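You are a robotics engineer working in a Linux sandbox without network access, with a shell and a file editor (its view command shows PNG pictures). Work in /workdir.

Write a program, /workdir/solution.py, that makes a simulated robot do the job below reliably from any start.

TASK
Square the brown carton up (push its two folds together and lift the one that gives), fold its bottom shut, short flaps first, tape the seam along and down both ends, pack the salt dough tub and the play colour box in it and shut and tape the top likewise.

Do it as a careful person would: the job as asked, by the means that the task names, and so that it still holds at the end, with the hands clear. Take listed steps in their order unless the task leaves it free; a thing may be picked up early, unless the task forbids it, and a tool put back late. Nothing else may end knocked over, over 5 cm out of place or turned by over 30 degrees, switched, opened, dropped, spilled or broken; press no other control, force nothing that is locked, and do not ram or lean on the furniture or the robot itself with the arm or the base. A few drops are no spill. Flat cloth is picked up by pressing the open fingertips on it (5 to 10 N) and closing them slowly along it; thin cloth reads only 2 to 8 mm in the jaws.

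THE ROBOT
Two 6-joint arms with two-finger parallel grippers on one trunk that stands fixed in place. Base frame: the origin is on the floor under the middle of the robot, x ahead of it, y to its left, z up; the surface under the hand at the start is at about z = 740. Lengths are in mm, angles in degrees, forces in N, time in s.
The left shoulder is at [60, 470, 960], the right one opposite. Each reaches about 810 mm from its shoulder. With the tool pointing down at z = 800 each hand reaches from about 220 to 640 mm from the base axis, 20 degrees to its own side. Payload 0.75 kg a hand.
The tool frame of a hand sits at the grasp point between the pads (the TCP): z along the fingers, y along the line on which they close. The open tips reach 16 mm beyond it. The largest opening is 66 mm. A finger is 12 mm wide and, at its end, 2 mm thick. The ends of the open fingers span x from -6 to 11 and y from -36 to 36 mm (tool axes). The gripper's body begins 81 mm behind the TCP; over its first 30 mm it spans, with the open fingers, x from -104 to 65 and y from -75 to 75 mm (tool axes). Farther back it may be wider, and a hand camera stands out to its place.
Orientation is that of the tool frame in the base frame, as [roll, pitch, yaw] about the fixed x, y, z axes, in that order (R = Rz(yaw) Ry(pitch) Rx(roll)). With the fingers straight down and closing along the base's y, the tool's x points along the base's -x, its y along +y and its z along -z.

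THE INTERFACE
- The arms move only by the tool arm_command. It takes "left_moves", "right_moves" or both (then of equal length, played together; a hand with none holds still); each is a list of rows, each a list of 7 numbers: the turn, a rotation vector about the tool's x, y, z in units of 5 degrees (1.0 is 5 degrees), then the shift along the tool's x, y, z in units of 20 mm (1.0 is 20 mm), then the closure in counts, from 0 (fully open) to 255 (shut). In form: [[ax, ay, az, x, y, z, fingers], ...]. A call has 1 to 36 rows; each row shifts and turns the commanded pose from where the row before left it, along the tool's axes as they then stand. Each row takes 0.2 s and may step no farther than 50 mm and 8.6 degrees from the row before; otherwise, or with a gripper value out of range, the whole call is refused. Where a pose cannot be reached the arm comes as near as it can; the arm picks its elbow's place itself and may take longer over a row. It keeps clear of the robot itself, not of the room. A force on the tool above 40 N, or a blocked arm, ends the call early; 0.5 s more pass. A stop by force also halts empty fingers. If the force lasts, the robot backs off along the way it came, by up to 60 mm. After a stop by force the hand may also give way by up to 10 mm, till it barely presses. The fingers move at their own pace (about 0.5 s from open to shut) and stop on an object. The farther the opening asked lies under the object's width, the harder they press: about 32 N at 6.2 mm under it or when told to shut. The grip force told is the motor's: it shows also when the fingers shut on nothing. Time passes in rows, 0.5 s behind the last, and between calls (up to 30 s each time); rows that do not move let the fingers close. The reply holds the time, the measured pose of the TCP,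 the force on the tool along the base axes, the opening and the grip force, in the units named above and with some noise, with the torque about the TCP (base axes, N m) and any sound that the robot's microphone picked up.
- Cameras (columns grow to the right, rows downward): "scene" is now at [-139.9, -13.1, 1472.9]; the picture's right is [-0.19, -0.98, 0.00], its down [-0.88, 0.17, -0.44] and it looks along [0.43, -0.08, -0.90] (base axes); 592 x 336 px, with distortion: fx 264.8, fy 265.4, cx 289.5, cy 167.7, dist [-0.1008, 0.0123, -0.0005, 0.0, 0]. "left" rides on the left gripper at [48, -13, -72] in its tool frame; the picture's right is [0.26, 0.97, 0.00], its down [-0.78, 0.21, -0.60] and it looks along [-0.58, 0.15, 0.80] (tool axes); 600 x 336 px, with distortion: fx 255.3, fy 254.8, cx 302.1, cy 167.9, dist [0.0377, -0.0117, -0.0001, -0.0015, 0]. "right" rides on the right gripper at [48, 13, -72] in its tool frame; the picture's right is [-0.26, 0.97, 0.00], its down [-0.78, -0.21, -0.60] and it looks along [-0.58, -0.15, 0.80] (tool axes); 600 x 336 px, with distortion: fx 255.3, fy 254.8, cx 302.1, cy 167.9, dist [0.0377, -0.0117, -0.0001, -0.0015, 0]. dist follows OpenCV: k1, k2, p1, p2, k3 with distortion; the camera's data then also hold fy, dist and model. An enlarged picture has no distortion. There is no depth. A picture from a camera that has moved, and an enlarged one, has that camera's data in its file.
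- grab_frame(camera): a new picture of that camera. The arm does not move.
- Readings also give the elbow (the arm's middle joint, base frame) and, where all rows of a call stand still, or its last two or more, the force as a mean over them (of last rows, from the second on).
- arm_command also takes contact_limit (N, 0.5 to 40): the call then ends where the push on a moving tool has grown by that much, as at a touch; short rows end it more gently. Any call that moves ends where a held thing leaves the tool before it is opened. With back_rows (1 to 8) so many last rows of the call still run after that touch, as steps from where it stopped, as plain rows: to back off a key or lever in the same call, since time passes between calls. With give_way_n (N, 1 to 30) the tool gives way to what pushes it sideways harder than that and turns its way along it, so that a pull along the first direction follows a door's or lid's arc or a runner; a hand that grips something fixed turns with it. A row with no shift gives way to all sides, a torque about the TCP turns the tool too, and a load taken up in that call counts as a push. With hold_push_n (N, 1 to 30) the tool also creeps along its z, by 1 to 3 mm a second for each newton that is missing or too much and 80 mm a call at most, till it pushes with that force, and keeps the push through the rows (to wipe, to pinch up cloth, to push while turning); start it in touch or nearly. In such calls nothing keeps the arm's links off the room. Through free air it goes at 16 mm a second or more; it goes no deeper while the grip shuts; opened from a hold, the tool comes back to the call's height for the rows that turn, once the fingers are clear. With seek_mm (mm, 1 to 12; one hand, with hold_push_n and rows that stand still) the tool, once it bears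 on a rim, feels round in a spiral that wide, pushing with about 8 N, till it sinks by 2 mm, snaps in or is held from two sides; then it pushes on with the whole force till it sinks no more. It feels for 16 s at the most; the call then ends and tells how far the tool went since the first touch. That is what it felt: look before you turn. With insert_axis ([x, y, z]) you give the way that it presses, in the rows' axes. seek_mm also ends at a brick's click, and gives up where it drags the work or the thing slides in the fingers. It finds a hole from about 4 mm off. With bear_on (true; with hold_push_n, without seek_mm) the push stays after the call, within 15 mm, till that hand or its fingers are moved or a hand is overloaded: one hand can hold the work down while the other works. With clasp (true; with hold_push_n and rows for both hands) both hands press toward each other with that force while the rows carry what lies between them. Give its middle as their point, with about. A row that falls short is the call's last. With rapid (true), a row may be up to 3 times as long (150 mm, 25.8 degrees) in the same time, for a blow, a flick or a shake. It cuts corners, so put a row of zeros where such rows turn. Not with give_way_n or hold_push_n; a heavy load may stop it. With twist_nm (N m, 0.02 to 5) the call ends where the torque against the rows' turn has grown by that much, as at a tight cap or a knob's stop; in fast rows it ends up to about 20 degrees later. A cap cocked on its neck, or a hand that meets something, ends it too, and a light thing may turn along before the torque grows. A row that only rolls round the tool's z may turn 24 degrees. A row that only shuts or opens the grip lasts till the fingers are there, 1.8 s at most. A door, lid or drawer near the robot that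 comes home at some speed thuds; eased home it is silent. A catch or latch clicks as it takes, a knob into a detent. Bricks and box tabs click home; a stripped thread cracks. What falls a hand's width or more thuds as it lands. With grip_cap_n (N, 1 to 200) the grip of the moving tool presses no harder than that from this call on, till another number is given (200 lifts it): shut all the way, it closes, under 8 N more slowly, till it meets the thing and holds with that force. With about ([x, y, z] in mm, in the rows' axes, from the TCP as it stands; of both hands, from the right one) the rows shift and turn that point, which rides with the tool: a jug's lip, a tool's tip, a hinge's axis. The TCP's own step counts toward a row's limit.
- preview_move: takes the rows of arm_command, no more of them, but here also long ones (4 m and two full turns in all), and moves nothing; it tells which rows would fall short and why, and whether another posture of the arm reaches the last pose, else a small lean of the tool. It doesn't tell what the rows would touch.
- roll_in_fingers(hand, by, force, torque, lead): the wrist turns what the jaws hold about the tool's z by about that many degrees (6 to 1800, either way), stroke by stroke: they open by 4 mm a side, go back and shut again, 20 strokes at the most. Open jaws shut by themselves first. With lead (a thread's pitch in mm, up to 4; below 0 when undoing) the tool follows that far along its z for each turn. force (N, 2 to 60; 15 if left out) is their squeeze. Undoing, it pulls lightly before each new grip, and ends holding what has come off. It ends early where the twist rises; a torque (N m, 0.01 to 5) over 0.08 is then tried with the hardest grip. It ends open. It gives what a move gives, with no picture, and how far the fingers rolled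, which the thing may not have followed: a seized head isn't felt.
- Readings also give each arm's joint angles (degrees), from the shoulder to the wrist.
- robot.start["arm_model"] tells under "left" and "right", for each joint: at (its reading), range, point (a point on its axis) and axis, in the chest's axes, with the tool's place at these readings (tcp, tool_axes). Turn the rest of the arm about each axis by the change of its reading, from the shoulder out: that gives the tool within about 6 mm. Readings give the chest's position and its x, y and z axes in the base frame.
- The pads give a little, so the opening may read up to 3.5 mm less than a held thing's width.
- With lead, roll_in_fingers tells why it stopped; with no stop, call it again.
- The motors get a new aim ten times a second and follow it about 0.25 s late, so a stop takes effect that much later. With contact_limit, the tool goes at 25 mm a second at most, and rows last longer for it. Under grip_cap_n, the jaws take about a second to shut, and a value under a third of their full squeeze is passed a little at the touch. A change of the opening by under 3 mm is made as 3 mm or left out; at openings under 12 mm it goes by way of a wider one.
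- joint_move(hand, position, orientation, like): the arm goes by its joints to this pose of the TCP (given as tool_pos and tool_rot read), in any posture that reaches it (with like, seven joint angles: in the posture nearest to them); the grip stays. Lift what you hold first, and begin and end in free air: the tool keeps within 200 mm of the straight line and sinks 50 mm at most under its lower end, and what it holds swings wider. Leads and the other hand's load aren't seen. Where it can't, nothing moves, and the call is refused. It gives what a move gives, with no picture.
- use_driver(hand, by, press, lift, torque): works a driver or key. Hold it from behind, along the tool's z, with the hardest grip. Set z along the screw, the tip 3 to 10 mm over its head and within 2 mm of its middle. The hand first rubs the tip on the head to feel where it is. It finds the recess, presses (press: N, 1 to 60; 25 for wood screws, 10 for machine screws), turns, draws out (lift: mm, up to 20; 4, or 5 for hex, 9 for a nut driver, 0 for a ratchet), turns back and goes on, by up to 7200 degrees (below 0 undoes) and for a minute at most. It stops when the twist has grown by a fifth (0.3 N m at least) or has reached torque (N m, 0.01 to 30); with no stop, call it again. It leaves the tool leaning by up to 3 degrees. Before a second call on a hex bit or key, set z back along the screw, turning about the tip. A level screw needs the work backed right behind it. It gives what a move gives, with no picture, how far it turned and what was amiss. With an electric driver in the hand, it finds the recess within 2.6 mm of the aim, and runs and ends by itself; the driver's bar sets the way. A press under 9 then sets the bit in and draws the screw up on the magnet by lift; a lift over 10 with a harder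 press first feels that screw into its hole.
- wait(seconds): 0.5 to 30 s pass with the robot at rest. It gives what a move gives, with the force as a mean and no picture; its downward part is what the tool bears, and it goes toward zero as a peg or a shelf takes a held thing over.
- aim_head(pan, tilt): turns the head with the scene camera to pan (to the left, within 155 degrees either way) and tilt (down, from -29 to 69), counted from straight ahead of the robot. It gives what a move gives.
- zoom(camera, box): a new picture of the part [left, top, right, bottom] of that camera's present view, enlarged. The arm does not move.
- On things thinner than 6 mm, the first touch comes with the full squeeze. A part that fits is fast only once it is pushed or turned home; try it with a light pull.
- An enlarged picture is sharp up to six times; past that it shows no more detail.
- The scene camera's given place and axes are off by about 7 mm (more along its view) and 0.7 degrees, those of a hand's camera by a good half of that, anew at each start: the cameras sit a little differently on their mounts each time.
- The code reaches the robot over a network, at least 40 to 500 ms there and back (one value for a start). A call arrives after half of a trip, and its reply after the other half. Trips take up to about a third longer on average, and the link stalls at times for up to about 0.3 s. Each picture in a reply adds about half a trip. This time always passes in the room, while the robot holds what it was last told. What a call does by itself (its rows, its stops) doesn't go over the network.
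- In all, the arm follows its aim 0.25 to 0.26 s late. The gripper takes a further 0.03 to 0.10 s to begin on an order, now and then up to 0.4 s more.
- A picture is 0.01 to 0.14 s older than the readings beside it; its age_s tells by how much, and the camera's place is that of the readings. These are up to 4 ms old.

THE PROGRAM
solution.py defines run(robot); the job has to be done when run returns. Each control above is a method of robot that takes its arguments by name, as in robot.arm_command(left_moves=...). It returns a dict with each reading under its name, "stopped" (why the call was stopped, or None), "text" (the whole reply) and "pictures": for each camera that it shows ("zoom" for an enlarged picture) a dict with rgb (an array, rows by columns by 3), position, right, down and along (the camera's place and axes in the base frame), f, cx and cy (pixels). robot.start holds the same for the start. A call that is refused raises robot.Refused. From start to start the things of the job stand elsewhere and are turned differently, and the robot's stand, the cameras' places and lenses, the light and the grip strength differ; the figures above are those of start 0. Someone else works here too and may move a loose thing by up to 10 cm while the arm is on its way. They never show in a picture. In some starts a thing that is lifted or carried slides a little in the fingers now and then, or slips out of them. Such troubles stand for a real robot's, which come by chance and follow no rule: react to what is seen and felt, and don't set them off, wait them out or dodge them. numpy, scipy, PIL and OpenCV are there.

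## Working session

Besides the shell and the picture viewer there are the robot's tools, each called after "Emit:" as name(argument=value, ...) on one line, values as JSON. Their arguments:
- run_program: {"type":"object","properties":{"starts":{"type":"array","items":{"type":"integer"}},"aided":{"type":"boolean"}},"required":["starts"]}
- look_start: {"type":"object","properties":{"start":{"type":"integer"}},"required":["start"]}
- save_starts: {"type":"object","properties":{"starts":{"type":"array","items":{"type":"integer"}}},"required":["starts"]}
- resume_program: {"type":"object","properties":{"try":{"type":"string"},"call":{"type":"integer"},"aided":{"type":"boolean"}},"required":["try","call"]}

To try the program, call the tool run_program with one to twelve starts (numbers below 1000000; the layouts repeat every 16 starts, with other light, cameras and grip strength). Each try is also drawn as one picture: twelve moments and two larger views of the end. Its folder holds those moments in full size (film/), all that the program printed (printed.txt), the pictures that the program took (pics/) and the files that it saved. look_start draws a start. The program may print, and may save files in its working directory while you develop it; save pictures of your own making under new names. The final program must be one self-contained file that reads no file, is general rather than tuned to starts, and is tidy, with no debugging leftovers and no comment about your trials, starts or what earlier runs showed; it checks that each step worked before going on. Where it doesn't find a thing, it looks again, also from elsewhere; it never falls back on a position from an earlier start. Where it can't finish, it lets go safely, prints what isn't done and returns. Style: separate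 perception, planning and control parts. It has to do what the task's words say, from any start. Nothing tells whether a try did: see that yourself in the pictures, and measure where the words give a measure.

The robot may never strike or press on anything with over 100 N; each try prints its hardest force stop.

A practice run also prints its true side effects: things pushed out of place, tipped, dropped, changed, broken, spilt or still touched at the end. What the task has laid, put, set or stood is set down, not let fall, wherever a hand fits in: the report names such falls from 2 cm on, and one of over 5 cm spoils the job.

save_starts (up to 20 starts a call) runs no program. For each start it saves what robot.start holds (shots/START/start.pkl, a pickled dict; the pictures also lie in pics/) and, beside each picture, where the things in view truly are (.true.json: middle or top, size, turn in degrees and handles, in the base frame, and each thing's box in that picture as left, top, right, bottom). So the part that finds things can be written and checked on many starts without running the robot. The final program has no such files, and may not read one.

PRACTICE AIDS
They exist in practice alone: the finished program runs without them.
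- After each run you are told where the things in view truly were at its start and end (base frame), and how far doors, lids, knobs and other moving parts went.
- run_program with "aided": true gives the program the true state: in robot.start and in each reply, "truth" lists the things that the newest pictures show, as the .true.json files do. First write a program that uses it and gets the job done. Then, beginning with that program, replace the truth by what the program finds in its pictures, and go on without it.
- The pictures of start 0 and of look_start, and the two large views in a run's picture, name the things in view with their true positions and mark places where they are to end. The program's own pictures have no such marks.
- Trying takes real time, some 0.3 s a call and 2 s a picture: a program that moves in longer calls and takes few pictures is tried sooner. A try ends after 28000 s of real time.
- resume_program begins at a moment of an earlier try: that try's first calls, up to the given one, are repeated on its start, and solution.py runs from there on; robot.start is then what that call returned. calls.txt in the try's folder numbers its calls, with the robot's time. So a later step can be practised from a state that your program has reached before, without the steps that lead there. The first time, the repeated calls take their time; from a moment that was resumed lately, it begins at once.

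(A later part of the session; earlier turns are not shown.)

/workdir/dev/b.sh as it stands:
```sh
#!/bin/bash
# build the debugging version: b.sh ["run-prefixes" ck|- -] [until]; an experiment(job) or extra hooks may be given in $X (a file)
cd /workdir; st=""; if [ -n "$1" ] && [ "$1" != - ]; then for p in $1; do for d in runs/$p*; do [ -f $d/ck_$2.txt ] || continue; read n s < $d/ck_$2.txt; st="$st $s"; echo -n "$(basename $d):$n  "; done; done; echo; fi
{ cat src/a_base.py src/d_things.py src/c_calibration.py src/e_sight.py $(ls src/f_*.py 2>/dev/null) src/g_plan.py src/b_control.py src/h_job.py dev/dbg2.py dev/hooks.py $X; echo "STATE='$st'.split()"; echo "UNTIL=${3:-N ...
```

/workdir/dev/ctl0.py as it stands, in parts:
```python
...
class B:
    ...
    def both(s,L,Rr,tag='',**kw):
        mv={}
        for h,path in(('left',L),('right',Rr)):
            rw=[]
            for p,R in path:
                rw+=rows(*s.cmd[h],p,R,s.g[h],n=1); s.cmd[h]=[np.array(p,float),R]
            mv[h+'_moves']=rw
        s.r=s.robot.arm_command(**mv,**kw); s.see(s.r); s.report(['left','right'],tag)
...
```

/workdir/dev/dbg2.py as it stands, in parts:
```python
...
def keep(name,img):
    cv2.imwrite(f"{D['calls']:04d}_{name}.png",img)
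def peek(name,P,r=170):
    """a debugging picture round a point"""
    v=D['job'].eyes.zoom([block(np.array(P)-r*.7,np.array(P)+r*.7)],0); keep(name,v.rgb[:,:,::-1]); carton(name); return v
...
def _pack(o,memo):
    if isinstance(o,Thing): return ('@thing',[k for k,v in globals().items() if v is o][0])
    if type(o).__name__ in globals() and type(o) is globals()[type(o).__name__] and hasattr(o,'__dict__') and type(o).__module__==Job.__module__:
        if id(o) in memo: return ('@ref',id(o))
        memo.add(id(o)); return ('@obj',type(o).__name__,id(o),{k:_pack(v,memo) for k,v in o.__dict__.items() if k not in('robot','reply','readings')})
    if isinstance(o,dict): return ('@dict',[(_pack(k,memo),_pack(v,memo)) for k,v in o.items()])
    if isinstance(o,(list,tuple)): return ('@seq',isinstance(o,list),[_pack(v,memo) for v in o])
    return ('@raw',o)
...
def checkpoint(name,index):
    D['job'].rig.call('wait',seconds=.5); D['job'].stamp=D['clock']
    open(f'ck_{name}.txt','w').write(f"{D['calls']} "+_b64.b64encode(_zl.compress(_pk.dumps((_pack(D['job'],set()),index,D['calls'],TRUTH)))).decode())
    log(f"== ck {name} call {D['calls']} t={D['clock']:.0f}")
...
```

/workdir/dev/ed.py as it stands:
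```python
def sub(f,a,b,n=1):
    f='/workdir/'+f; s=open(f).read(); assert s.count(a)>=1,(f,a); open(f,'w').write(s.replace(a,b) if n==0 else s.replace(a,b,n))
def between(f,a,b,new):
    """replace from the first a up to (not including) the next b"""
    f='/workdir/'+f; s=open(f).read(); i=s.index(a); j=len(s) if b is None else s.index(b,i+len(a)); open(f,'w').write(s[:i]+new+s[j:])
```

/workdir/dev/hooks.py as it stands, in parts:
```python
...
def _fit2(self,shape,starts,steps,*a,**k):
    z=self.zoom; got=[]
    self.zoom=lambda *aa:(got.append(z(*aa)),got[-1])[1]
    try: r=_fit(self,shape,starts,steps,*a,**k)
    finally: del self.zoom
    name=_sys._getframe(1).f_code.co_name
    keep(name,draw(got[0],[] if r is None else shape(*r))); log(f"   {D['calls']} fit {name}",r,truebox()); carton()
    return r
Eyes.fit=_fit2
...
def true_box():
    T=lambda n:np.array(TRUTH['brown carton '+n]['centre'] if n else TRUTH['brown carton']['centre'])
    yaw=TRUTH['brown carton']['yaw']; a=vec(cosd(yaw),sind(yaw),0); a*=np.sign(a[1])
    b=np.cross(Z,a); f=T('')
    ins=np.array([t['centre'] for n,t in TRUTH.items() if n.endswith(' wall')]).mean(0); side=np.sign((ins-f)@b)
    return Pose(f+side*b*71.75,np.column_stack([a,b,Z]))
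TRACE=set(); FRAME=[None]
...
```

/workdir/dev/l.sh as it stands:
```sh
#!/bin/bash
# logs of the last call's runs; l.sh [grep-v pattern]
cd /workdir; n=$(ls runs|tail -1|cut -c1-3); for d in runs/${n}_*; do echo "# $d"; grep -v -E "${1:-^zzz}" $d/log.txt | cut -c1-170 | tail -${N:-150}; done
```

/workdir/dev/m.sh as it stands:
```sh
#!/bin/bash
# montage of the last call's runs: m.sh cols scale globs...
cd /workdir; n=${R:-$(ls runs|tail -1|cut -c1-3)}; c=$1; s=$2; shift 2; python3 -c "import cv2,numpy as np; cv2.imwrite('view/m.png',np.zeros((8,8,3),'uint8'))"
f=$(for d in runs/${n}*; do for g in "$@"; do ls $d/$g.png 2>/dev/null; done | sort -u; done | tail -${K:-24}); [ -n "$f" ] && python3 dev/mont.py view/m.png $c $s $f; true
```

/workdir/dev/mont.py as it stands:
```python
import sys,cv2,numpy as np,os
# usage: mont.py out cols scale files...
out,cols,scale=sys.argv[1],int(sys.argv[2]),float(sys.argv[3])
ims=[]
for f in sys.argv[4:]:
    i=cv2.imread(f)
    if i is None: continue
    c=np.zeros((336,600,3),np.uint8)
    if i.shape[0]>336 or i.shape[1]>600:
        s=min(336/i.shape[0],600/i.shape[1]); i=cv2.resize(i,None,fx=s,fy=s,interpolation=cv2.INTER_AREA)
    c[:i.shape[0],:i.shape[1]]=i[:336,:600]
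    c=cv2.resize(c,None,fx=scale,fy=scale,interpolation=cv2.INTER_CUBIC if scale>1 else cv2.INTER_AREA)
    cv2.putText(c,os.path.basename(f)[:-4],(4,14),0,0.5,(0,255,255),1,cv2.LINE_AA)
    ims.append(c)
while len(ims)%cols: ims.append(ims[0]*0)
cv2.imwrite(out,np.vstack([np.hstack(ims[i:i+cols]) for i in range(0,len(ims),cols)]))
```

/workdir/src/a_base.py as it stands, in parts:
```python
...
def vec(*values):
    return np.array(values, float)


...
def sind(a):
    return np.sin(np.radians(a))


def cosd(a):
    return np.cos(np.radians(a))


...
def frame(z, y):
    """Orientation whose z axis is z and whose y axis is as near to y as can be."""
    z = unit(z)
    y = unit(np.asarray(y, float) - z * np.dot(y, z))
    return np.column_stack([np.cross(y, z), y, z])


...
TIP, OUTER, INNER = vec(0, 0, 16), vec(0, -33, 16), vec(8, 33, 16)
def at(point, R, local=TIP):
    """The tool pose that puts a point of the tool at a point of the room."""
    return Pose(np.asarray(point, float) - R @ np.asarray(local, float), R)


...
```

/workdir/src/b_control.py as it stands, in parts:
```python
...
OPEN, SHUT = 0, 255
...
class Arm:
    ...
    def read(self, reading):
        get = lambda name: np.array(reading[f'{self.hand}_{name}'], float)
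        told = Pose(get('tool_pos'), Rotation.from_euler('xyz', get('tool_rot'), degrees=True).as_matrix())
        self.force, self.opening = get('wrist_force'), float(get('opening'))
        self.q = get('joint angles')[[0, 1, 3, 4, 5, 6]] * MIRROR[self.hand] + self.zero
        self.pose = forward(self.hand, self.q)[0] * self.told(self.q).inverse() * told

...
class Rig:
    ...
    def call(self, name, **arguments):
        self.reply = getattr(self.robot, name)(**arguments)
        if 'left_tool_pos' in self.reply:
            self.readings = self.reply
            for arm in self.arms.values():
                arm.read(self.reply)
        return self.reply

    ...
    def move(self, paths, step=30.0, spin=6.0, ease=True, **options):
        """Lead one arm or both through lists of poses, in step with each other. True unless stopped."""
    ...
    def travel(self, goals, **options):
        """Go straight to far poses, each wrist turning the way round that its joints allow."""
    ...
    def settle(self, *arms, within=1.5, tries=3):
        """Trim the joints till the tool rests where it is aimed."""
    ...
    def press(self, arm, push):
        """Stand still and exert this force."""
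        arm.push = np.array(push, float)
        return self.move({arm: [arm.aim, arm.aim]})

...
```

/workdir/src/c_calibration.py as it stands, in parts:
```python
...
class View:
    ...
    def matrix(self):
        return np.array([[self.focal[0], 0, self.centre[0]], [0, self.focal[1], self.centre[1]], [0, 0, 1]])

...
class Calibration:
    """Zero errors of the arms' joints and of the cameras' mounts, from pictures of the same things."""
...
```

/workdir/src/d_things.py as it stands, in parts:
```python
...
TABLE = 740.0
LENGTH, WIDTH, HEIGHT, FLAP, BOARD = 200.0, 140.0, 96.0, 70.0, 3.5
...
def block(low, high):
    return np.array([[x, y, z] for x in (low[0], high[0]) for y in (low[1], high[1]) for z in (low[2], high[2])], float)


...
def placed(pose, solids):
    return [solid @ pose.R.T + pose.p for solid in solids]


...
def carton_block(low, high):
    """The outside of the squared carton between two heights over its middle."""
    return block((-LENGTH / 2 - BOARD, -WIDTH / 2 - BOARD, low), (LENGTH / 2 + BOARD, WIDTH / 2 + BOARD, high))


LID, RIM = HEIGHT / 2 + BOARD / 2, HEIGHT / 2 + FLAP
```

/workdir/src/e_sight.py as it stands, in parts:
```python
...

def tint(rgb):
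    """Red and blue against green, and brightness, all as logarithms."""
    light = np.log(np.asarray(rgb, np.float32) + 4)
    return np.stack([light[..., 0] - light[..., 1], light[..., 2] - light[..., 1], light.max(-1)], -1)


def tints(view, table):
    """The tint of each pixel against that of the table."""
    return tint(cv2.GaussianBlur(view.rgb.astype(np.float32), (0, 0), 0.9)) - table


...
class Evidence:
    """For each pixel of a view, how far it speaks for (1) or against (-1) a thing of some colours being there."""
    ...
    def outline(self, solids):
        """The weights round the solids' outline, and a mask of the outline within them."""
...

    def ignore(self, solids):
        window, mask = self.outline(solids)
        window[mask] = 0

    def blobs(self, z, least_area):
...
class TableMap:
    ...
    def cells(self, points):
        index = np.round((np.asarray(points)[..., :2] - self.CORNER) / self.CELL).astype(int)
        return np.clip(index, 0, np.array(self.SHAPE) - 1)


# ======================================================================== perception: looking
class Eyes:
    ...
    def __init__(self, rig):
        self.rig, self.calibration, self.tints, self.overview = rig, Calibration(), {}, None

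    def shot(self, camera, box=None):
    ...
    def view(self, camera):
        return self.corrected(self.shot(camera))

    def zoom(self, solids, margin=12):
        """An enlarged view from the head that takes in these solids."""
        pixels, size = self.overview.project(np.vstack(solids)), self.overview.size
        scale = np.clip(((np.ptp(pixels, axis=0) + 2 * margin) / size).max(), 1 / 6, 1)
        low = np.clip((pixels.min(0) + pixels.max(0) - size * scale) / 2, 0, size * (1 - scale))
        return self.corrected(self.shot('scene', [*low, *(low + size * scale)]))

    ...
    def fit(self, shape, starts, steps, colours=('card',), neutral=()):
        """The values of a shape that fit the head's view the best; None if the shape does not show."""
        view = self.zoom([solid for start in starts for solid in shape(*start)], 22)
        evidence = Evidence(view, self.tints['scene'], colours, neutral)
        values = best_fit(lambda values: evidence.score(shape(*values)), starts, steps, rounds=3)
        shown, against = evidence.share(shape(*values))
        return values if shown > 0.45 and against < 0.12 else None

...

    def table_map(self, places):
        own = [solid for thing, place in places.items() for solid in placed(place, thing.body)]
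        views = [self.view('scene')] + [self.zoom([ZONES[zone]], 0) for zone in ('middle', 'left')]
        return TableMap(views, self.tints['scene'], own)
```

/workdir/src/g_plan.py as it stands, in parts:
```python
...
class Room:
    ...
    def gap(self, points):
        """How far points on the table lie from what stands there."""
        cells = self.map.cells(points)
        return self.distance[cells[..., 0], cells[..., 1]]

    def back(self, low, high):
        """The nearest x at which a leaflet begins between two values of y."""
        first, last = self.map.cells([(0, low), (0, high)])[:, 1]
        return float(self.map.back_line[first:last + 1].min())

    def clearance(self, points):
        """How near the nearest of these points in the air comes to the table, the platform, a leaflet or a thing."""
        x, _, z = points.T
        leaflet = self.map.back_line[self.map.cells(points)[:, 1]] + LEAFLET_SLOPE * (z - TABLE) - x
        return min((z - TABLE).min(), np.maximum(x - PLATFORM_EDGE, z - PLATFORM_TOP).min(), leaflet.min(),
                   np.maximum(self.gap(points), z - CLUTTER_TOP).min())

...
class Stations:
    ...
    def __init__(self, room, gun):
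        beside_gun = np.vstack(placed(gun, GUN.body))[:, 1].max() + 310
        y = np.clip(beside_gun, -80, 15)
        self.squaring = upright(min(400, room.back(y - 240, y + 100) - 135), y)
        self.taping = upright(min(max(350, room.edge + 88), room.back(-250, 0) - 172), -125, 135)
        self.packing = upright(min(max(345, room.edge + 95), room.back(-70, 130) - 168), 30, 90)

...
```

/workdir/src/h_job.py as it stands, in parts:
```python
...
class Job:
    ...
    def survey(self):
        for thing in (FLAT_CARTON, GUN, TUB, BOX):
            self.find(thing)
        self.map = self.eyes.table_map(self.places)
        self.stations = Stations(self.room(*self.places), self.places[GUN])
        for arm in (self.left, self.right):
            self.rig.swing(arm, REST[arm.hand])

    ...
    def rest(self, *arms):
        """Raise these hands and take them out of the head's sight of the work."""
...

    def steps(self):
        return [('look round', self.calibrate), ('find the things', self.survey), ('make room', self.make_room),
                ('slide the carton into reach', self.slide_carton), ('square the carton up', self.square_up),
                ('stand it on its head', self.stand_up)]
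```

View /workdir/view/m.png

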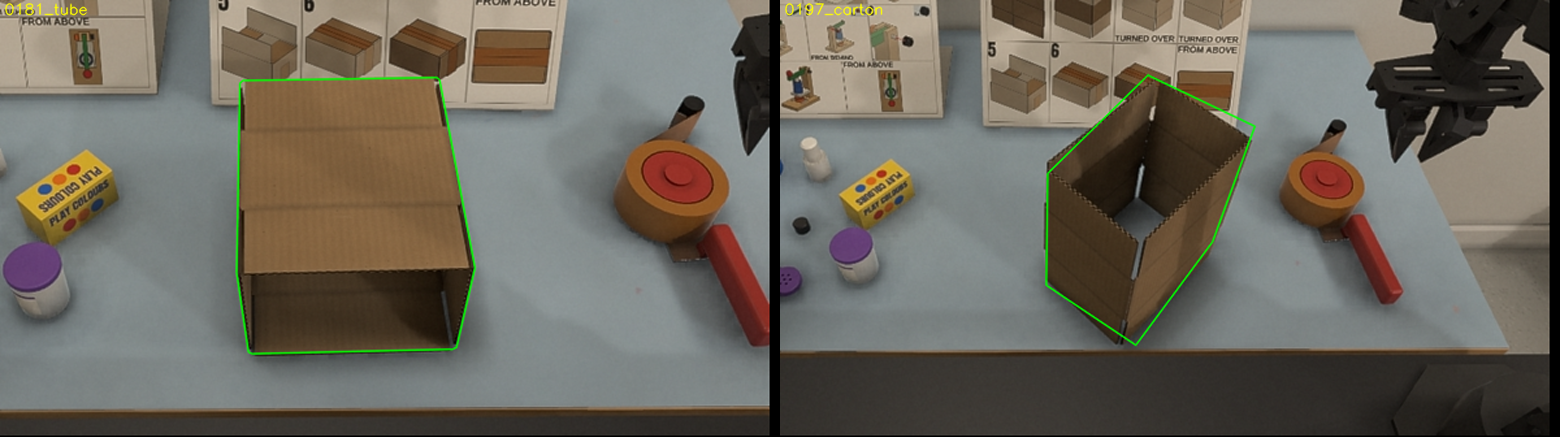

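```bash
cd /workdir && sed -n 1,60p src/c_calibration.py; cat dev/offline.py; awk '/^def run\(robot\)/{f=1} /^_run=run/{f=0} f' runs/051_start12/solution.py
```

```text
# ======================================================================== perception: cameras

class View:
    """A picture and the camera that took it."""

    def __init__(self, picture):
        self.rgb = np.ascontiguousarray(picture['rgb'])
        self.pose = Pose(picture['position'], np.column_stack([picture[k] for k in ('right', 'down', 'along')]))
        self.focal = vec(picture['f'], picture.get('fy', picture['f']))
        self.centre = vec(picture['cx'], picture['cy'])
        self.distortion = np.array(picture.get('dist', np.zeros(5)), float)
        self.size = vec(*self.rgb.shape[1::-1])

    def matrix(self):
        return np.array([[self.focal[0], 0, self.centre[0]], [0, self.focal[1], self.centre[1]], [0, 0, 1]])

    def rays(self, pixels):
        """Unit rays through pixels, in the camera's axes."""
        flat = cv2.undistortPointsIter(np.reshape(pixels, (-1, 1, 2)).astype(float), self.matrix(), self.distortion,
                                       None, None, (cv2.TERM_CRITERIA_COUNT, 20, 0)).reshape(-1, 2)
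        rays = np.column_stack([flat, np.ones(len(flat))])
        return rays / np.linalg.norm(rays, axis=1, keepdims=True)

    def project(self, points):
        local = (np.asarray(points, float) - self.pose.p) @ self.pose.R
        flat = local[..., :2] / np.maximum(local[..., 2:], 1e-6)
        r2 = np.minimum((flat ** 2).sum(-1, keepdims=True), 3.0)
        k1, k2, p1, p2 = self.distortion[:4]
        bent = flat * (1 + k1 * r2 + k2 * r2 ** 2 + 2 * (flat @ vec(p2, p1))[..., None]) + r2 * vec(p2, p1)
        return bent * self.focal + self.centre

    def at_height(self, pixels, z):
        """The points at height z that show at these pixels."""
        rays = self.rays(pixels) @ self.pose.R.T
        return self.pose.p + rays * ((z - self.pose.p[2]) / rays[:, 2:])


class Calibration:
    """Zero errors of the arms' joints and of the cameras' mounts, from pictures of the same things."""

    SPREAD = np.r_[np.tile([1.5, 0.5, 0.5, 3, 2, 3, 2.5, 2.5, 2.5, 0.3, 0.3, 0.3], 2), 4, 4, 7, 0.5, 0.5, 0.5]

    def __init__(self):
        self.values = np.zeros(len(self.SPREAD))

    def joints(self, hand, values=None):
        start = 12 * HANDS.index(hand)
        return (self.values if values is None else values)[start:start + 6]

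    def camera(self, name, told, q, values=None):
        """The true pose of a camera from its told pose and the told joint angles of its arm."""
        values = self.values if values is None else values
        if name == 'scene':
            return told * Pose(values[24:27], turn(values[27:30]))
        mount = values[12 * HANDS.index(name) + 6:][:6]
        return (forward(name, q + self.joints(name, values))[0] * forward(name, q)[0].inverse()
                * told * Pose(mount[:3], turn(mount[3:])))

import pickle,sys,time,glob,os
for f in ('a_base','d_things','c_calibration','e_sight','g_plan'): exec(open(f'/workdir/src/{f}.py').read())
np.set_printoptions(precision=1,suppress=True,linewidth=220)
DS=sorted(glob.glob('/workdir/runs/07[12]_*'),key=lambda d:int(d.split('start')[1]))
def load(d,name='cal'):
    out=pickle.load(open(d+'/views.pkl','rb')); extra,T=pickle.load(open(d+'/extra.pkl','rb')); c=Calibration(); c.values=np.load(d+f'/{name}.npy')
    V={'full':[],'scene':[],'left':[],'right':[]}
    for n,rd,pic,tr in out+[('scene',None,p,None) for p in extra.values()]:
        v=View(pic); v.pose=c.camera('scene' if n=='full' else n,v.pose,None if rd is None else inverse(n,Pose(rd[0],rd[1]),rd[2])); V[n].append(v)
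    return V,T,c
def flat_truth(T):
    if 'brown carton' in T: t=T['brown carton']; return vec(*t['centre'][:2],t['yaw']+90)
    t=T['brown carton inside']; a=t['yaw']+90; return vec(*(vec(*t['top'][:2])+42*vec(cosd(a),sind(a))),a)
def draw(v,solids,img=None,col=(0,255,0)):
    img=v.rgb[:,:,::-1].copy() if img is None else img
    for s in solids: cv2.polylines(img,[cv2.convexHull((v.project(s)*16).round().astype(np.int32))],True,col,1,cv2.LINE_AA,4)
    return img
def sheet(imgs,cols,scale=1,out='/workdir/view/m.png'):
    imgs=[cv2.resize(i,(int(600*scale),int(336*scale)),interpolation=cv2.INTER_AREA) for i in imgs]
    while len(imgs)%cols: imgs.append(imgs[0]*0)
    cv2.imwrite(out,np.vstack([np.hstack(imgs[i:i+cols]) for i in range(0,len(imgs),cols)]))
def run(robot):
    rig=Rig(robot); L,R=rig.left,rig.right; known(rig)
    look(rig,'s0'); B=true_box(); c=B.p+40*Z
    L.closure=R.closure=SHUT
    def pose(a,ang,r=45,t=None):
        s=1 if a is L else -1
        if t is None: t=np.interp(ang,(0,90,125),(45,25,20))
        z=B.R@vec(-s*sind(t),0,-cosd(t))
        p=B(s*(100-r*sind(ang)-5*-cosd(ang)),0,45+r*cosd(ang)+3.5*sind(ang))
        return at(p,frame(z,B.R[:,0]))
    def force(a,ang,F):
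        s=1 if a is L else -1
        a.push=B.R@vec(-s*cosd(ang),0,-sind(ang))*F
    rig.move({a:pose(a,60) for a in (L,R)})
    for a in (L,R): force(a,125,4)
    rig.move({a:[pose(a,x) for x in (90,110,125)] for a in (L,R)},step=10); look(rig,'a',c,100)
    for a in (L,R):
        force(a,150,8); rig.move({a:pose(a,150,38,3)},step=5,spin=4); show(rig,a,'150'); look(rig,'a',c,100)
        force(a,125,4); rig.move({a:pose(a,125)},step=10)
    L.push=R.push=vec(0,0,0)
    rig.move({a:[pose(a,80),pose(a,80)+85*Z] for a in (L,R)}); look(rig,'a',c,100)
    B=true_box(); B=Pose(B.p,about_z(146)); a_,b_=B.R[:,0],B.R[:,1]
    def ori(a,out,along=0):
        s=-1 if a is L else 1
        z=unit(-Z-s*b_*np.tan(np.radians(out))-a_*np.tan(np.radians(along)))
        return frame(z,-b_)
    def pose(a,ang,r=56,out=None,along=None,da=0):
        if along is None: along=22 if a is L else 0
        s=-1 if a is L else 1; off=5.5
        p=B(da,s*(70-r*sind(ang)+off*cosd(ang)),49+r*cosd(ang)+off*sind(ang))
        return at(p,ori(a,np.interp(ang,(0,60),(5,27)) if out is None else out,along))
    rig.move({a:pose(a,-30)+45*Z for a in (L,R)}); rig.move({a:pose(a,-25) for a in (L,R)}); rig.settle(L,R)
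    for x,r in ((-10,56),(5,56),(20,56),(35,54),(50,51),(62,48),(72,46)):
        for a in (L,R):
            s=-1 if a is L else 1
            a.push=B.R@vec(0,-s*cosd(x),-sind(x))*8*max(0,min(x,7+.38*x))/r
        rig.move({a:pose(a,x,r) for a in (L,R)},step=8)
        if x in (20,50,72): show(rig,L,x); show(rig,R,x); look(rig,f'x{x}',c,100)
    R.push=vec(0,0,-8); L.push=vec(0,0,-6)
    rig.move({R:pose(R,90,44,45,0,-35),L:pose(L,86,46,0,30,35)},step=8,spin=4); show(rig,L,'90'); show(rig,R,'90'); look(rig,'d',c,100)
    for k in (1,2,3):
        L.closure=255-60*k; rig.move({L:L.aim+b_*23/3})
    show(rig,L,'open'); look(rig,'e',c,100)
    L.push=vec(0,0,-14); rig.move({L:at(B(35,0,54),L.aim.R)}); show(rig,L,'hold')
    R.push=vec(0,0,0); rig.move({R:R.aim+40*Z+b_*30}); look(rig,'f',c,100); show(rig,L,'hold')

def run(robot):
    import traceback
    try: _run(robot)
    except Exception as e:
        tb=traceback.extract_tb(e.__traceback__)
        log('CRASH',repr(e)[:300],[(f.name,f.lineno) for f in tb if f.filename.endswith('solution.py')][1:])
```

```bash
cd /workdir && cat dev/chk.py | cut -c1-220
```

```text
"""offline reach / clearance model"""
import numpy as np
exec(open('/workdir/src/a_base.py').read())
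np.set_printoptions(precision=0,suppress=True,linewidth=200)
def boxpts(lo,hi,n=3):
    g=np.stack(np.meshgrid(*[np.linspace(l,h,max(2,int((h-l)/18)+2)) for l,h in zip(lo,hi)]),-1).reshape(-1,3)
    return g[(np.isclose(g,lo)|np.isclose(g,hi)).any(1)]
def parts(hand,opening):
    s=-1 if hand=='left' else 1; o=opening/2
    P={'rail':((-25,-75,-100),(25,75,-69)),'d405':((-104,-21,-120),(-40,21,-81)),'cam':((35,13*s-12,-88),(65,13*s+12,-62)),'body':((-32,-35,-215),(32,35,-100))}
    for k,(d0,d1) in enumerate(((0,15),(15,30),(30,45),(45,65),(65,85))):
        w=6+21*min(d1,65)/65-2; t=2+23*min(d1,45)/45-3
        P[f'f{k}+']=((-w,o,16-d1),(w,o+t,16-d0)); P[f'f{k}-']=((-w,-o-t,16-d1),(w,-o,16-d0))
    return P
class Body:
    def __init__(s,name,pose,parts): s.name,s.pose,s.parts=name,pose,parts
    def pts(s,skip=()):
        out=[(k,boxpts(*v)@s.pose.R.T+s.pose.p) for k,v in s.parts.items() if not k.startswith(tuple(skip))]
        return out
    def dist(s,P):
        L=(P-s.pose.p)@s.pose.R; best=(1e9,'')
        for k,(lo,hi) in s.parts.items():
            d=np.maximum(np.array(lo)-L,L-np.array(hi)); v=(np.linalg.norm(np.maximum(d,0),axis=1)+np.minimum(d.max(1),0)).min()
            if v<best[0]: best=(v,k)
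        return best
def gap(A,B,skip=()):
    best=(1e9,'')
    for k,P in A.pts(skip):
        v,j=B.dist(P)
        if v<best[0]: best=(v,f'{A.name}.{k}/{B.name}.{j}')
    return best
def hand_bodies(hand,pose,opening=0):
    q=inverse(hand,pose); out=[Body(hand[0],pose,parts(hand,opening))]
    if q is not None:
        pts=forward(hand,q)[2]; e,w=pts[2],pts[3]
        out.append(Body(hand[0],Pose(e,frame(w-e,np.cross(w-e,Z)+1e-6)),{'fore':((-28,-30,0),(28,30,300))}))
    return out
GUN={'handle':((-155,-29,-16),(-30,-7,16)),'roll':((-10,-35,-29),(80,55,25)),'roll2':((-19,-15,-29),(89,35,25)),'roll3':((12,-44,-29),(58,64,25)),'nose':((80,-60,-29),(128,-28,25))}
def room(edge,leaf,ly=-100):
    t=np.degrees(np.arctan(.51))
    return [Body('room',Pose(),{'table':((edge,-900,640),(1000,900,740)),'platform':((-400,-640,700),(176,640,833)),'mast':((-225,-30,800),(-165,30,1500))}),
            Body('leaflet',Pose((leaf,ly,740),about_y(t)),{'':((0,-400,0),(60,400,297))})]
def flap_body(B,which,ang):
    """which: s1 (a-), s2 (a+), lp (b+), lm (b-)"""
    yaw={'s2':0,'lp':90,'s1':180,'lm':270}[which]; d,h,w=(100,45,66.5) if which[0]=='s' else (70,49,100)
    return Body(which,B*Pose((0,0,0),about_z(yaw))*Pose((d,0,h),about_y(-ang)),{'':((0,-w,0),(3.5,w,70))})
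def lean(box,along,across,closing):
    return frame(-(Z+box.R[:,0]*np.tan(np.radians(along))+box.R[:,1]*np.tan(np.radians(across))),box.R@np.array(closing,float))
ROLLER=vec(141.5,-50.5,0)
def gun_at(B,a,z,l):
    s=B.R[:,0]; X_=-Z*cosd(l)-s*sind(l); Y_=-s*cosd(l)+Z*sind(l)
    return at(B(a,0,z),np.column_stack([X_,Y_,np.cross(X_,Y_)]),ROLLER)
def in_hand(beta): return at((-50,-18,0),about_y(beta-90)@about_z(180)@DOWN)
def reach(hand,pose):
    w=pose.p-pose.R[:,2]*HAND-SHOULDER[hand]; return np.linalg.norm(w)
def report(tag,env,L=None,R=None,G=None,oL=0,oR=0,flaps=(),quiet=False):
    s=f'{tag:14s}'; worst=[]; bodies={}
    for h,p,o in (('left',L,oL),('right',R,oR)):
        if p is None: continue
        q=inverse(h,p); s+=f' {h[0]} {reach(h,p):4.0f} '+(str(q[[0,3,4,5]]) if q is not None else 'XXX')+('!' if joint_margin(h,p)<5 else '')
        bodies[h]=hand_bodies(h,p,o)
        for b in bodies[h]:
            worst+=[gap(b,e,skip=('f0',)) for e in env]+[gap(b,f,skip=('f0','f1')) for f in flaps]
    if len(bodies)==2: worst+=[gap(a,b) for a in bodies['left'] for b in bodies['right']]
    if G is not None:
        g=Body('gun',G,GUN); worst+=[gap(g,e) for e in env]+[gap(g,b) for b in bodies.get('left',[])]
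    worst=sorted(worst)[:3]
    if not quiet: print(s,' '.join(f'{n}={v:.0f}' for v,n in worst if v<25))
```

```bash
cd /workdir && python3 - <<'E'
exec(open('/workdir/dev/ed.py').read())
sub('src/e_sight.py','''    def ignore(self, solids):
        window, mask = self.outline(solids)
        window[mask] = 0
''','''    def overrule(self, solids, weight):
        window, mask = self.outline(solids)
        window[mask] = weight

    def discount(self, backdrop):
        """Take no notice of the colour where an earlier view from the same place showed it already."""
        mapping = backdrop.view.matrix() @ backdrop.view.pose.R.T @ self.view.pose.R @ np.linalg.inv(self.view.matrix())
        before = cv2.warpPerspective(cv2.dilate(backdrop.weights, np.ones((3, 3))), mapping, self.weights.shape[::-1],
                                     flags=cv2.WARP_INVERSE_MAP | cv2.INTER_LINEAR, borderValue=-1)
        self.weights[(before > -0.2) & (self.weights > 0)] = 0
''')
sub('src/e_sight.py','''        evidence = Evidence(view, self.tints['scene'], colours, neutral)
''','''        evidence = Evidence(view, self.tints['scene'], colours, neutral)
        evidence.discount(self.backdrop)
''')
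sub('src/e_sight.py','''        self.rig, self.calibration, self.tints, self.overview = rig, Calibration(), {}, None
''','''        self.rig, self.calibration, self.tints = rig, Calibration(), {}
        self.overview = self.backdrop = None
''')
sub('src/e_sight.py','''    def table_map(self, places):''','''    def note_backdrop(self, table_map):
        """Remember where the leaflets behind the work are printed in the carton's colour."""
        self.backdrop = Evidence(self.zoom([BEHIND], 0), self.tints['scene'], ['card'])
        self.backdrop.overrule([block((0, -900, TABLE), (table_map.back(-250, 0) + 4, 900, TABLE))], -1)

    def table_map(self, places):''')
sub('src/e_sight.py',"\n\ndef tint(rgb):","BEHIND = block((480, -340, TABLE), (800, 120, TABLE + 60))\n\n\ndef tint(rgb):")
sub('src/e_sight.py',"\nBEHIND","\nBEHIND") 
s=open('/workdir/src/g_plan.py').read()
i=s.index('    def back(self, low, high):'); j=s.index('    def clearance(')
blk=s[i:j]; open('/workdir/src/g_plan.py','w').write((s[:i]+s[j:]).replace('room.back(','room.map.back('))
sub('src/e_sight.py','''        return np.clip(index, 0, np.array(self.SHAPE) - 1)
''','''        return np.clip(index, 0, np.array(self.SHAPE) - 1)

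'''+blk.replace('self.map.','self.').rstrip()+'\n')
sub('src/h_job.py',"        self.map = self.eyes.table_map(self.places)\n","        self.map = self.eyes.table_map(self.places)\n        self.eyes.note_backdrop(self.map)\n")

open('/workdir/src/g_plan.py','a').write('''

def leaning(carton, along, across, closing):
    """Fingers down with the wrist leaning toward the carton's +x by along and its +y by across; closing is in its axes."""
    return carton.R @ frame(-vec(np.tan(np.radians(along)), np.tan(np.radians(across)), 1), closing)


def short_flap(side, angle, reach, across):
    """Where a fingertip bears on the short flap at the carton's +x or -x end, and the way that it pushes."""
    normal = vec(side * cosd(angle), 0, sind(angle))
    hinge = vec(side * LENGTH / 2, across, HEIGHT / 2 - 3)
    return hinge + reach * vec(-side * sind(angle), 0, cosd(angle)) + (4.2 + 0.8 * cosd(angle)) * normal, -normal


def long_flap(side, angle, reach, along):
    """Where a fingertip bears on the long flap at the carton's +y or -y side, and the way that it pushes."""
    normal = vec(0, side * cosd(angle), sind(angle))
    hinge = vec(along, side * WIDTH / 2, HEIGHT / 2 + 1)
    return hinge + reach * vec(0, -side * sind(angle), cosd(angle)) + 5.5 * normal, -normal


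def crease_force(angle, reach):
    """The force that holds a long flap at an angle, this far from its crease."""
    return 8 * np.clip(angle, 0, 7 + 0.38 * angle) / reach
''')
sub('src/h_job.py','''    def steps(self):''','''    # ---- folding the flaps

    def fold_short_flaps(self):
        """Fold both short flaps in: the far one till it stays, while the left hand goes on holding the near one."""
        rig, left, right, carton = self.rig, self.left, self.right, self.carton
        sides = {left: 1, right: -1}

        def finger(arm, angle, reach=28, force=0.0, across=-20, tilt=None, lean=0):
            point, way = short_flap(sides[arm], angle, reach, across)
            arm.push = carton.R @ way * force
            tilt = np.interp(angle, (0, 90), (40, 25)) if tilt is None else tilt
            return at(carton(point), leaning(carton, sides[arm] * tilt, lean, -sides[arm] * X))

        left.closure = right.closure = SHUT
        rig.travel({arm: finger(arm, -35, 45) + 60 * Z for arm in sides})
        rig.move({arm: finger(arm, -25, 45) for arm in sides})
        rig.settle(left, right)
        for angle, reach in ((0, 45), (20, 42), (40, 38), (60, 33), (80, 28), (100, 26)):
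            rig.move({arm: finger(arm, angle, reach, 0.7 * crease_force(angle, reach)) for arm in sides}, step=8)
        for angle, reach, tilt, lean in ((115, 32, 15, 4), (135, 38, 7, 8), (150, 38, 3, 10)):
            rig.move({right: finger(right, angle, reach, 0.6 * crease_force(angle, reach), -15, tilt, lean)}, step=5, spin=4)
        rig.call('wait', seconds=6)
        rig.move({right: finger(right, 120, 38, 2, -15, 7, 8)}, step=8)
        rig.move({right: [finger(right, 75, 38, 0, -15, 7, 8), finger(right, 75, 38, 0, -15, 7, 8) + 90 * Z]})

    def fold_long_flaps(self):
        """Fold the long flaps over the short ones, and leave the open left hand holding both."""
        rig, left, right, carton = self.rig, self.left, self.right, self.carton

        def shut_finger(angle, reach):
            point, way = long_flap(1, angle, reach, -30)
            right.push = carton.R @ way * crease_force(angle, reach)
            return at(carton(point), leaning(carton, 0, np.interp(angle, (0, 60), (15, 27)), Y))

        def outer_finger(angle, reach):
            point, way = long_flap(-1, angle, reach, 35)
            left.push = carton.R @ way * crease_force(angle, reach)
            return at(carton(point), leaning(carton, 30, 0, -Y), INNER * (0, 1, 1))

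        rig.travel({right: shut_finger(-25, 56) + 60 * Z})
        rig.move({right: shut_finger(-20, 56)})
        rig.settle(right)
        for angle, reach in ((0, 56), (15, 56), (30, 54), (45, 52), (60, 49), (75, 46), (88, 44)):
            rig.move({right: shut_finger(angle, reach)}, step=8)
        left.push = np.zeros(3)
        rig.move({left: [left.aim + carton.R @ vec(5, 0, 20), left.aim + carton.R @ vec(25, 0, 110)]})
        left.closure = OPEN
        rig.travel({left: outer_finger(-20, 45) + 60 * Z})
        rig.move({left: outer_finger(-15, 45)})
        rig.settle(left)
        for angle, reach in ((0, 45), (15, 44), (30, 42), (45, 40), (60, 38), (75, 37), (90, 37)):
            rig.move({left: outer_finger(angle, reach)}, step=8)
        rig.press(left, -14 * Z)
        rig.press(left, -20 * Z)
        right.push = np.zeros(3)
        rig.move({right: right.aim + carton.R @ vec(0, 20, 40)})
        self.rest(right)

    def fold_flaps(self):
        self.fold_short_flaps()
        self.fold_long_flaps()

    def steps(self):''')
sub('src/h_job.py',"('stand it on its head', self.stand_up)]","('stand it on its head', self.stand_up), ('fold its bottom shut', self.fold_flaps)]")
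sub('dev/hooks.py',"    name=_sys._getframe(1).f_code.co_name\n","    name=_sys._getframe(1).f_code.co_name\n    _pk.dump(_pack((got[0],self.tints,self.backdrop,dict(TRUTH),r),set()),open(f\"{D['calls']:04d}_{name}.pkl\",'wb'))\n")
E
sed -n 5,14p src/e_sight.py
cat > /tmp/x.py <<'E'
TRACE|={'fold_short_flaps','fold_long_flaps'}
def experiment(job):
    job.eyes.note_backdrop(job.map)
    b=job.eyes.backdrop; keep('back',np.dstack([(b.weights*127+127).astype(np.uint8)]*3))
    job.eyes.backdrop.overrule([placed(job.carton,[carton_block(-RIM,RIM)])[0]],-1)
    job.carton=job.eyes.carton(job.carton,-RIM,RIM)
    job.carton=true_box()+vec(-5,-2,0); FRAME[0]=job.carton
    job.fold_short_flaps(); peek('a',job.carton.p+40*Z)
    job.fold_long_flaps(); peek('b',job.carton.p+40*Z)
    checkpoint('7',7)
E
X=/tmp/x.py dev/b.sh 087_start0 6
```

```text
PALETTE = {'table': (0, 0), 'grey': (0.13, -0.08), 'card': (0.36, -0.47), 'roll': (0.56, -0.92),
           'yellow': (0.22, -0.98), 'red': (1.2, -0.25), 'purple': (0.52, 0.57), 'blue': (-0.63, 0.55)}
ZONES = {'left': block((220, -100, TABLE), (700, 480, TABLE)), 'middle': block((180, -440, TABLE), (740, 220, TABLE)),
         'right': block((220, -760, TABLE), (720, -180, TABLE))}
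BEHIND = block((480, -340, TABLE), (800, 120, TABLE + 60))


def tint(rgb):
    """Red and blue against green, and brightness, all as logarithms."""
    light = np.log(np.asarray(rgb, np.float32) + 4)
087_start0:198  
```

Emit:
resume_program(try="087_start0", call=198, aided=true)

```text
start 0: the program ran to its end; ended at 421 s after 50 calls; force stops 0; side effects: parcel left bottom is still touched; parcel back bottom is still touched; parcel front bottom is still touched; picture: runs/088_start0/film.png
truly, at the start (base frame, mm): brown carton middle [472.0, -96.0, 742.0], turned -92.0 degrees; salt dough tub middle [300.0, 72.0, 771.0], turned 142.0 degrees; brown carton inside top [430.0, -95.0, 813.0], turned -92.0 degrees; play colour box middle [466.0, 128.0, 765.0], turned -179.0 degrees; brown carton back bottom flap middle [384.0, -233.0, 751.0], turned to 0.0 degrees (shut 90.0, open 0.0); brown carton front bottom flap middle [388.0, -93.0, 742.0], turned to 0.0 degrees (shut 90.0, open 0.0); brown carton left bottom flap middle [393.0, -63.0, 748.0], turned to 0.0 degrees (shut 90.0, open 0.0); brown carton back wall middle [468.0, -236.0, 751.0], turned to 178.0 degrees (shut 90.0, open 0.0); brown carton left wall middle [473.0, -66.0, 748.0], turned to 2.0 degrees (shut 90.0, open 0.0); noodle die middle [328.0, 350.0, 747.0], turned 90.0 degrees; pin cap middle [423.0, 350.0, 749.0], turned 90.0 degrees; brown carton back top flap middle [551.0, -238.0, 751.0], turned to 0.0 degrees (shut 90.0, open 0.0); brown carton left top flap middle [552.0, -68.0, 748.0], turned to 0.0 degrees (shut 90.0, open 0.0); brown carton front top flap middle [555.0, -98.0, 742.0], turned to 0.0 degrees (shut 90.0, open 0.0); press piston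 middle [528.0, 345.0, 777.0], turned 90.0 degrees; red tape gun middle [436.0, -430.0, 769.0], turned 5.0 degrees
truly, at the end (base frame, mm): brown carton middle [337.0, -149.0, 859.0], turned -23.0 degrees; salt dough tub middle [353.0, 254.0, 771.0], turned 163.0 degrees; play colour box middle [467.0, 242.0, 765.0], turned 136.0 degrees; brown carton left bottom flap middle [304.0, -58.0, 895.0], turned to 104.3 degrees (shut 90.0, open 0.0); brown carton front bottom flap middle [336.0, -152.0, 943.0], turned to -3.0 degrees (shut 90.0, open 0.0); brown carton left wall middle [273.0, -44.0, 860.0], turned to 88.9 degrees (shut 90.0, open 0.0); brown carton right bottom flap middle [427.0, -109.0, 904.0], turned to 90.7 degrees (shut 90.0, open 0.0); brown carton back bottom flap middle [395.0, -18.0, 945.0], turned to -1.4 degrees (shut 90.0, open 0.0); brown carton back wall middle [396.0, -18.0, 861.0], turned to 91.1 degrees (shut 90.0, open 0.0); brown carton right wall middle [460.0, -123.0, 861.0], turned to 88.9 degrees (shut 90.0, open 0.0); brown carton front top flap middle [339.0, -147.0, 776.0], turned to 2.3 degrees (shut 90.0, open 0.0); brown carton left top flap middle [274.0, -43.0, 780.0], turned to 0.0 degrees (shut 90.0, open 0.0); brown carton back top flap middle [396.0, -18.0, 777.0], turned to 1.4 degrees (shut 90.0, open 0.0); brown carton right top flap middle [461.0, -123.0, 781.0], turned to -0.0 degrees (shut 90.0, open 0.0); red tape gun middle [436.0, -430.0, 769.0], turned 5.0 degrees; carton leaflet middle [723.0, -116.0, 873.0], turned -91.0 degrees
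truly, parts that move: brown carton back bottom flap turns from 90 (shut) to 0 (open) degrees: 0 at the start, -11 to 0.7 on the way, -1.4 at the end; brown carton front bottom flap turns from 90 (shut) to 0 (open) degrees: 0 at the start, -3.1 to 5 on the way, -3 at the end; brown carton left bottom flap turns from 90 (shut) to 0 (open) degrees: 0 at the start, 0 to 104.3 on the way, 104.3 at the end; brown carton back wall turns from 90 (shut) to 0 (open) degrees: 178 at the start, 45 to 178 on the way, 91.1 at the end; brown carton left wall turns from 90 (shut) to 0 (open) degrees: 2 at the start, 2 to 135 on the way, 88.9 at the end; brown carton back top flap turns from 90 (shut) to 0 (open) degrees: 0 at the start, 0 to 3.2 on the way, 1.4 at the end; brown carton left top flap turns from 90 (shut) to 0 (open) degrees: 0 at the start, 0 to 0 on the way, 0 at the end; brown carton front top flap turns from 90 (shut) to 0 (open) degrees: 0 at the start, -1.7 to 2.3 on the way, 2.3 at the end
```

```bash
cd /workdir && N=70 dev/l.sh "changed by as"; dev/m.sh 2 1 '*_back' '*_carton' '*_a' '*_b' '*crash'
```

```text
# runs/088_start0
   200 fit carton [ 355.3 -127.8  141.4] ('true', array([ 354.8, -120.4,  859. ,  136. ]))
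   T  ([305.0, -172.0, 859.0], -44.0, 90) bbf=1 ftf=1 lw=87
201 :1341 L[129 -21 139] e[0 -1 -1] F[8 -4 -2] R[-131 -20 143] e[-1 0 4] F[5 14 -2] [355 -120 859 136] lw=87
202 :1342 L[123 -20 82] e[0 0 -2] F[-1 1 4] R[-125 -20 86] e[-2 0 3] F[-1 -2 4] [355 -120 859 136] lw=87
203 :1343 L[124 -20 82] e[0 0 -2] F[-9 5 0] R[-122 -19 82] e[1 1 -1] F[0 2 1] [355 -120 859 136] lw=87
204 :1343 L[123 -20 85] e[0 0 1] F[0 0 -4] R[-122 -21 84] e[1 -1 1] F[7 12 -2] [355 -120 859 136] lw=87
205 :1343 R[-124 -19 82] e[0 1 -2] F[-2 -5 3] [355 -120 859 136] lw=87
206 :1345 L[104 -20 93] e[-1 0 3] F[9 -4 -1] R[-107 -19 91] e[-2 1 1] F[-7 -13 0] [354 -119 859 136] lw=87
207 :1345 L[92 -16 89] e[2 4 3] F[13 -4 1] R[-100 -18 89] e[-9 2 3] F[-10 -13 1] [354 -121 859 136] lbf=15 lw=87 rbf=11
208 :1345 L[82 -15 82] e[3 5 4] F[14 -3 1] R[-93 -17 80] e[-14 3 3] F[-11 -11 3] [354 -122 859 136] lbf=31 lw=86 rbf=22
209 :1345 L[72 -15 74] e[-1 5 9] F[9 -2 5] R[-82 -18 70] e[-8 2 5] F[-8 -7 4] [355 -121 859 136] lbf=48 lw=86 rbf=45
210 :1345 L[69 -17 62] e[-4 3 8] F[5 -2 7] R[-74 -19 60] e[-1 1 5] F[-4 -9 7] [355 -121 859 136] lbf=66 lw=86 rbf=67
211 :1345 L[70 -19 46] e[-3 1 2] F[3 -2 5] R[-71 -19 48] e[2 1 3] F[1 1 7] [356 -121 859 136] lbf=94 lw=87 rbf=88
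212 :1347 R[-72 -15 38] e[-3 0 3] F[-1 -10 3] [355 -123 859 135] lbf=96 lw=88 rbf=106
213 :1347 R[-79 -14 25] e[-8 1 4] F[-1 -9 3] [355 -123 859 135] lbf=96 lw=89 rbf=134
214 :1347 R[-87 -14 18] e[-9 1 4] F[1 -8 3] [355 -123 859 135] lbf=97 lw=89 rbf=152
216 :1349 R[-68 -15 34] e[-3 0 5] F[2 8 0] [356 -123 859 135] lbf=99 lw=88 rbf=112
217 :1350 R[-65 -14 151] e[0 1 2] F[-1 -1 -6] [355 -123 859 135] lbf=100 lw=89 rbf=91
   T a ([304.0, -174.0, 859.0], -45.0, 90) bbf=-2 btf=1 fbf=-2 lbf=100 lw=89 rbf=91
219 :1366 R[-31 101 156] e[-1 2 -1] F[-1 -8 2] [355 -123 859 135] lbf=101 lw=89 rbf=91
220 :1367 R[-30 97 100] e[0 2 1] F[-1 0 3] [355 -123 859 135] lbf=101 lw=89 rbf=91
221 :1368 R[-29 95 99] e[1 0 -1] F[1 8 -2] [355 -123 859 135] lbf=102 lw=89 rbf=91
222 :1368 R[-30 93 100] e[0 -2 0] F[0 -2 -4] [355 -123 859 135] lbf=102 lw=89 rbf=91
223 :1368 R[-32 94 99] e[-2 -1 0] F[-1 -8 1] [355 -123 859 135] lbf=102 lw=89 rbf=91
224 :1370 R[-32 76 105] e[-2 0 0] F[-1 8 -3] [355 -120 859 137] lbf=102 lw=87 rbf=91
225 :1370 R[-32 60 106] e[-2 -1 1] F[0 6 -1] [363 -114 862 142] fbf=4 lbf=104 lw=87 rbf=91
226 :1370 R[-33 49 98] e[-3 1 0] F[-1 0 5] [370 -109 860 147] fbf=4 lbf=104 lw=87 rbf=91
227 :1370 R[-33 39 89] e[-3 2 -1] F[0 0 4] [375 -102 859 152] fbf=5 lbf=104 lw=87 rbf=91
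228 :1370 R[-33 33 74] e[-3 2 -4] F[-2 0 4] [378 -95 859 156] fbf=4 lbf=104 lw=87 rbf=91
229 :1370 R[-32 31 61] e[-2 4 -5] F[-1 1 5] [380 -93 859 157] btf=3 fbf=4 lbf=104 lw=87 rbf=91
230 :1370 R[-31 31 49] e[-1 5 -7] F[0 0 5] [380 -92 859 157] btf=3 fbf=4 lbf=104 lw=87 rbf=91
231 :1372 L[99 -20 160] e[1 0 6] F[-1 0 -3] [379 -89 859 159] lbf=62 lw=88 rbf=91
232 :1374 L[35 -57 153] e[0 1 4] F[11 -2 -3] [379 -89 859 159] lbf=62 lw=88 rbf=91
233 :1375 L[36 -54 94] e[1 0 3] F[-2 0 3] [382 -81 867 159] lbf=62 lw=88 rbf=91 tilt93
234 :1376 L[35 -54 92] e[0 0 1] F[11 -4 -2] [379 -76 860 153] lbf=62 lw=88 rbf=91
235 :1378 L[34 -43 94] e[-1 0 0] F[11 -5 -2] [377 -74 859 152] lbf=62 lw=88 rbf=91
236 :1378 L[37 -20 92] e[2 10 0] F[13 -4 -3] [377 -74 859 152] lbf=62 lw=88 rbf=91
237 :1378 L[39 -10 86] e[4 11 -2] F[12 -6 0] [375 -78 859 152] lbf=62 lw=88 rbf=91 tilt89
238 :1378 L[35 -9 82] e[0 4 1] F[14 -9 4] [372 -79 859 155] lbf=64 lw=87 rbf=91
239 :1378 L[33 -8 75] e[-2 -1 2] F[11 -9 7] [372 -82 859 155] lbf=70 lw=87 rbf=91 tilt89
240 :1378 L[34 -10 55] e[-1 -8 -9] F[-2 -4 7] [369 -81 859 156] lbf=88 lw=88 rbf=91
241 :1378 L[33 -9 48] e[-2 -9 -7] F[3 -5 10] [368 -82 859 156] lbf=95 lw=88 rbf=91 tilt89
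242 :1379 L[35 -7 39] e[0 -7 -16] F[-6 0 10] [367 -84 859 156] fbf=-3 lbf=104 lw=89 rbf=91 tilt89
243 :1380 L[36 -6 38] e[1 -6 -17] F[0 -2 12] [366 -83 859 157] fbf=-3 lbf=104 lw=89 rbf=91 tilt89
244 :1382 R[-32 44 99] e[-2 -2 3] F[0 -1 -5] [366 -83 859 157] fbf=-3 lbf=104 lw=89 rbf=91 tilt89
   T b ([337.0, -149.0, 859.0], -23.0, 89) bbf=-1 btf=1 fbf=-3 ftf=2 lbf=104 lw=89 rbf=91
== ck 7 call 248 t=421
DONE 421.3
```

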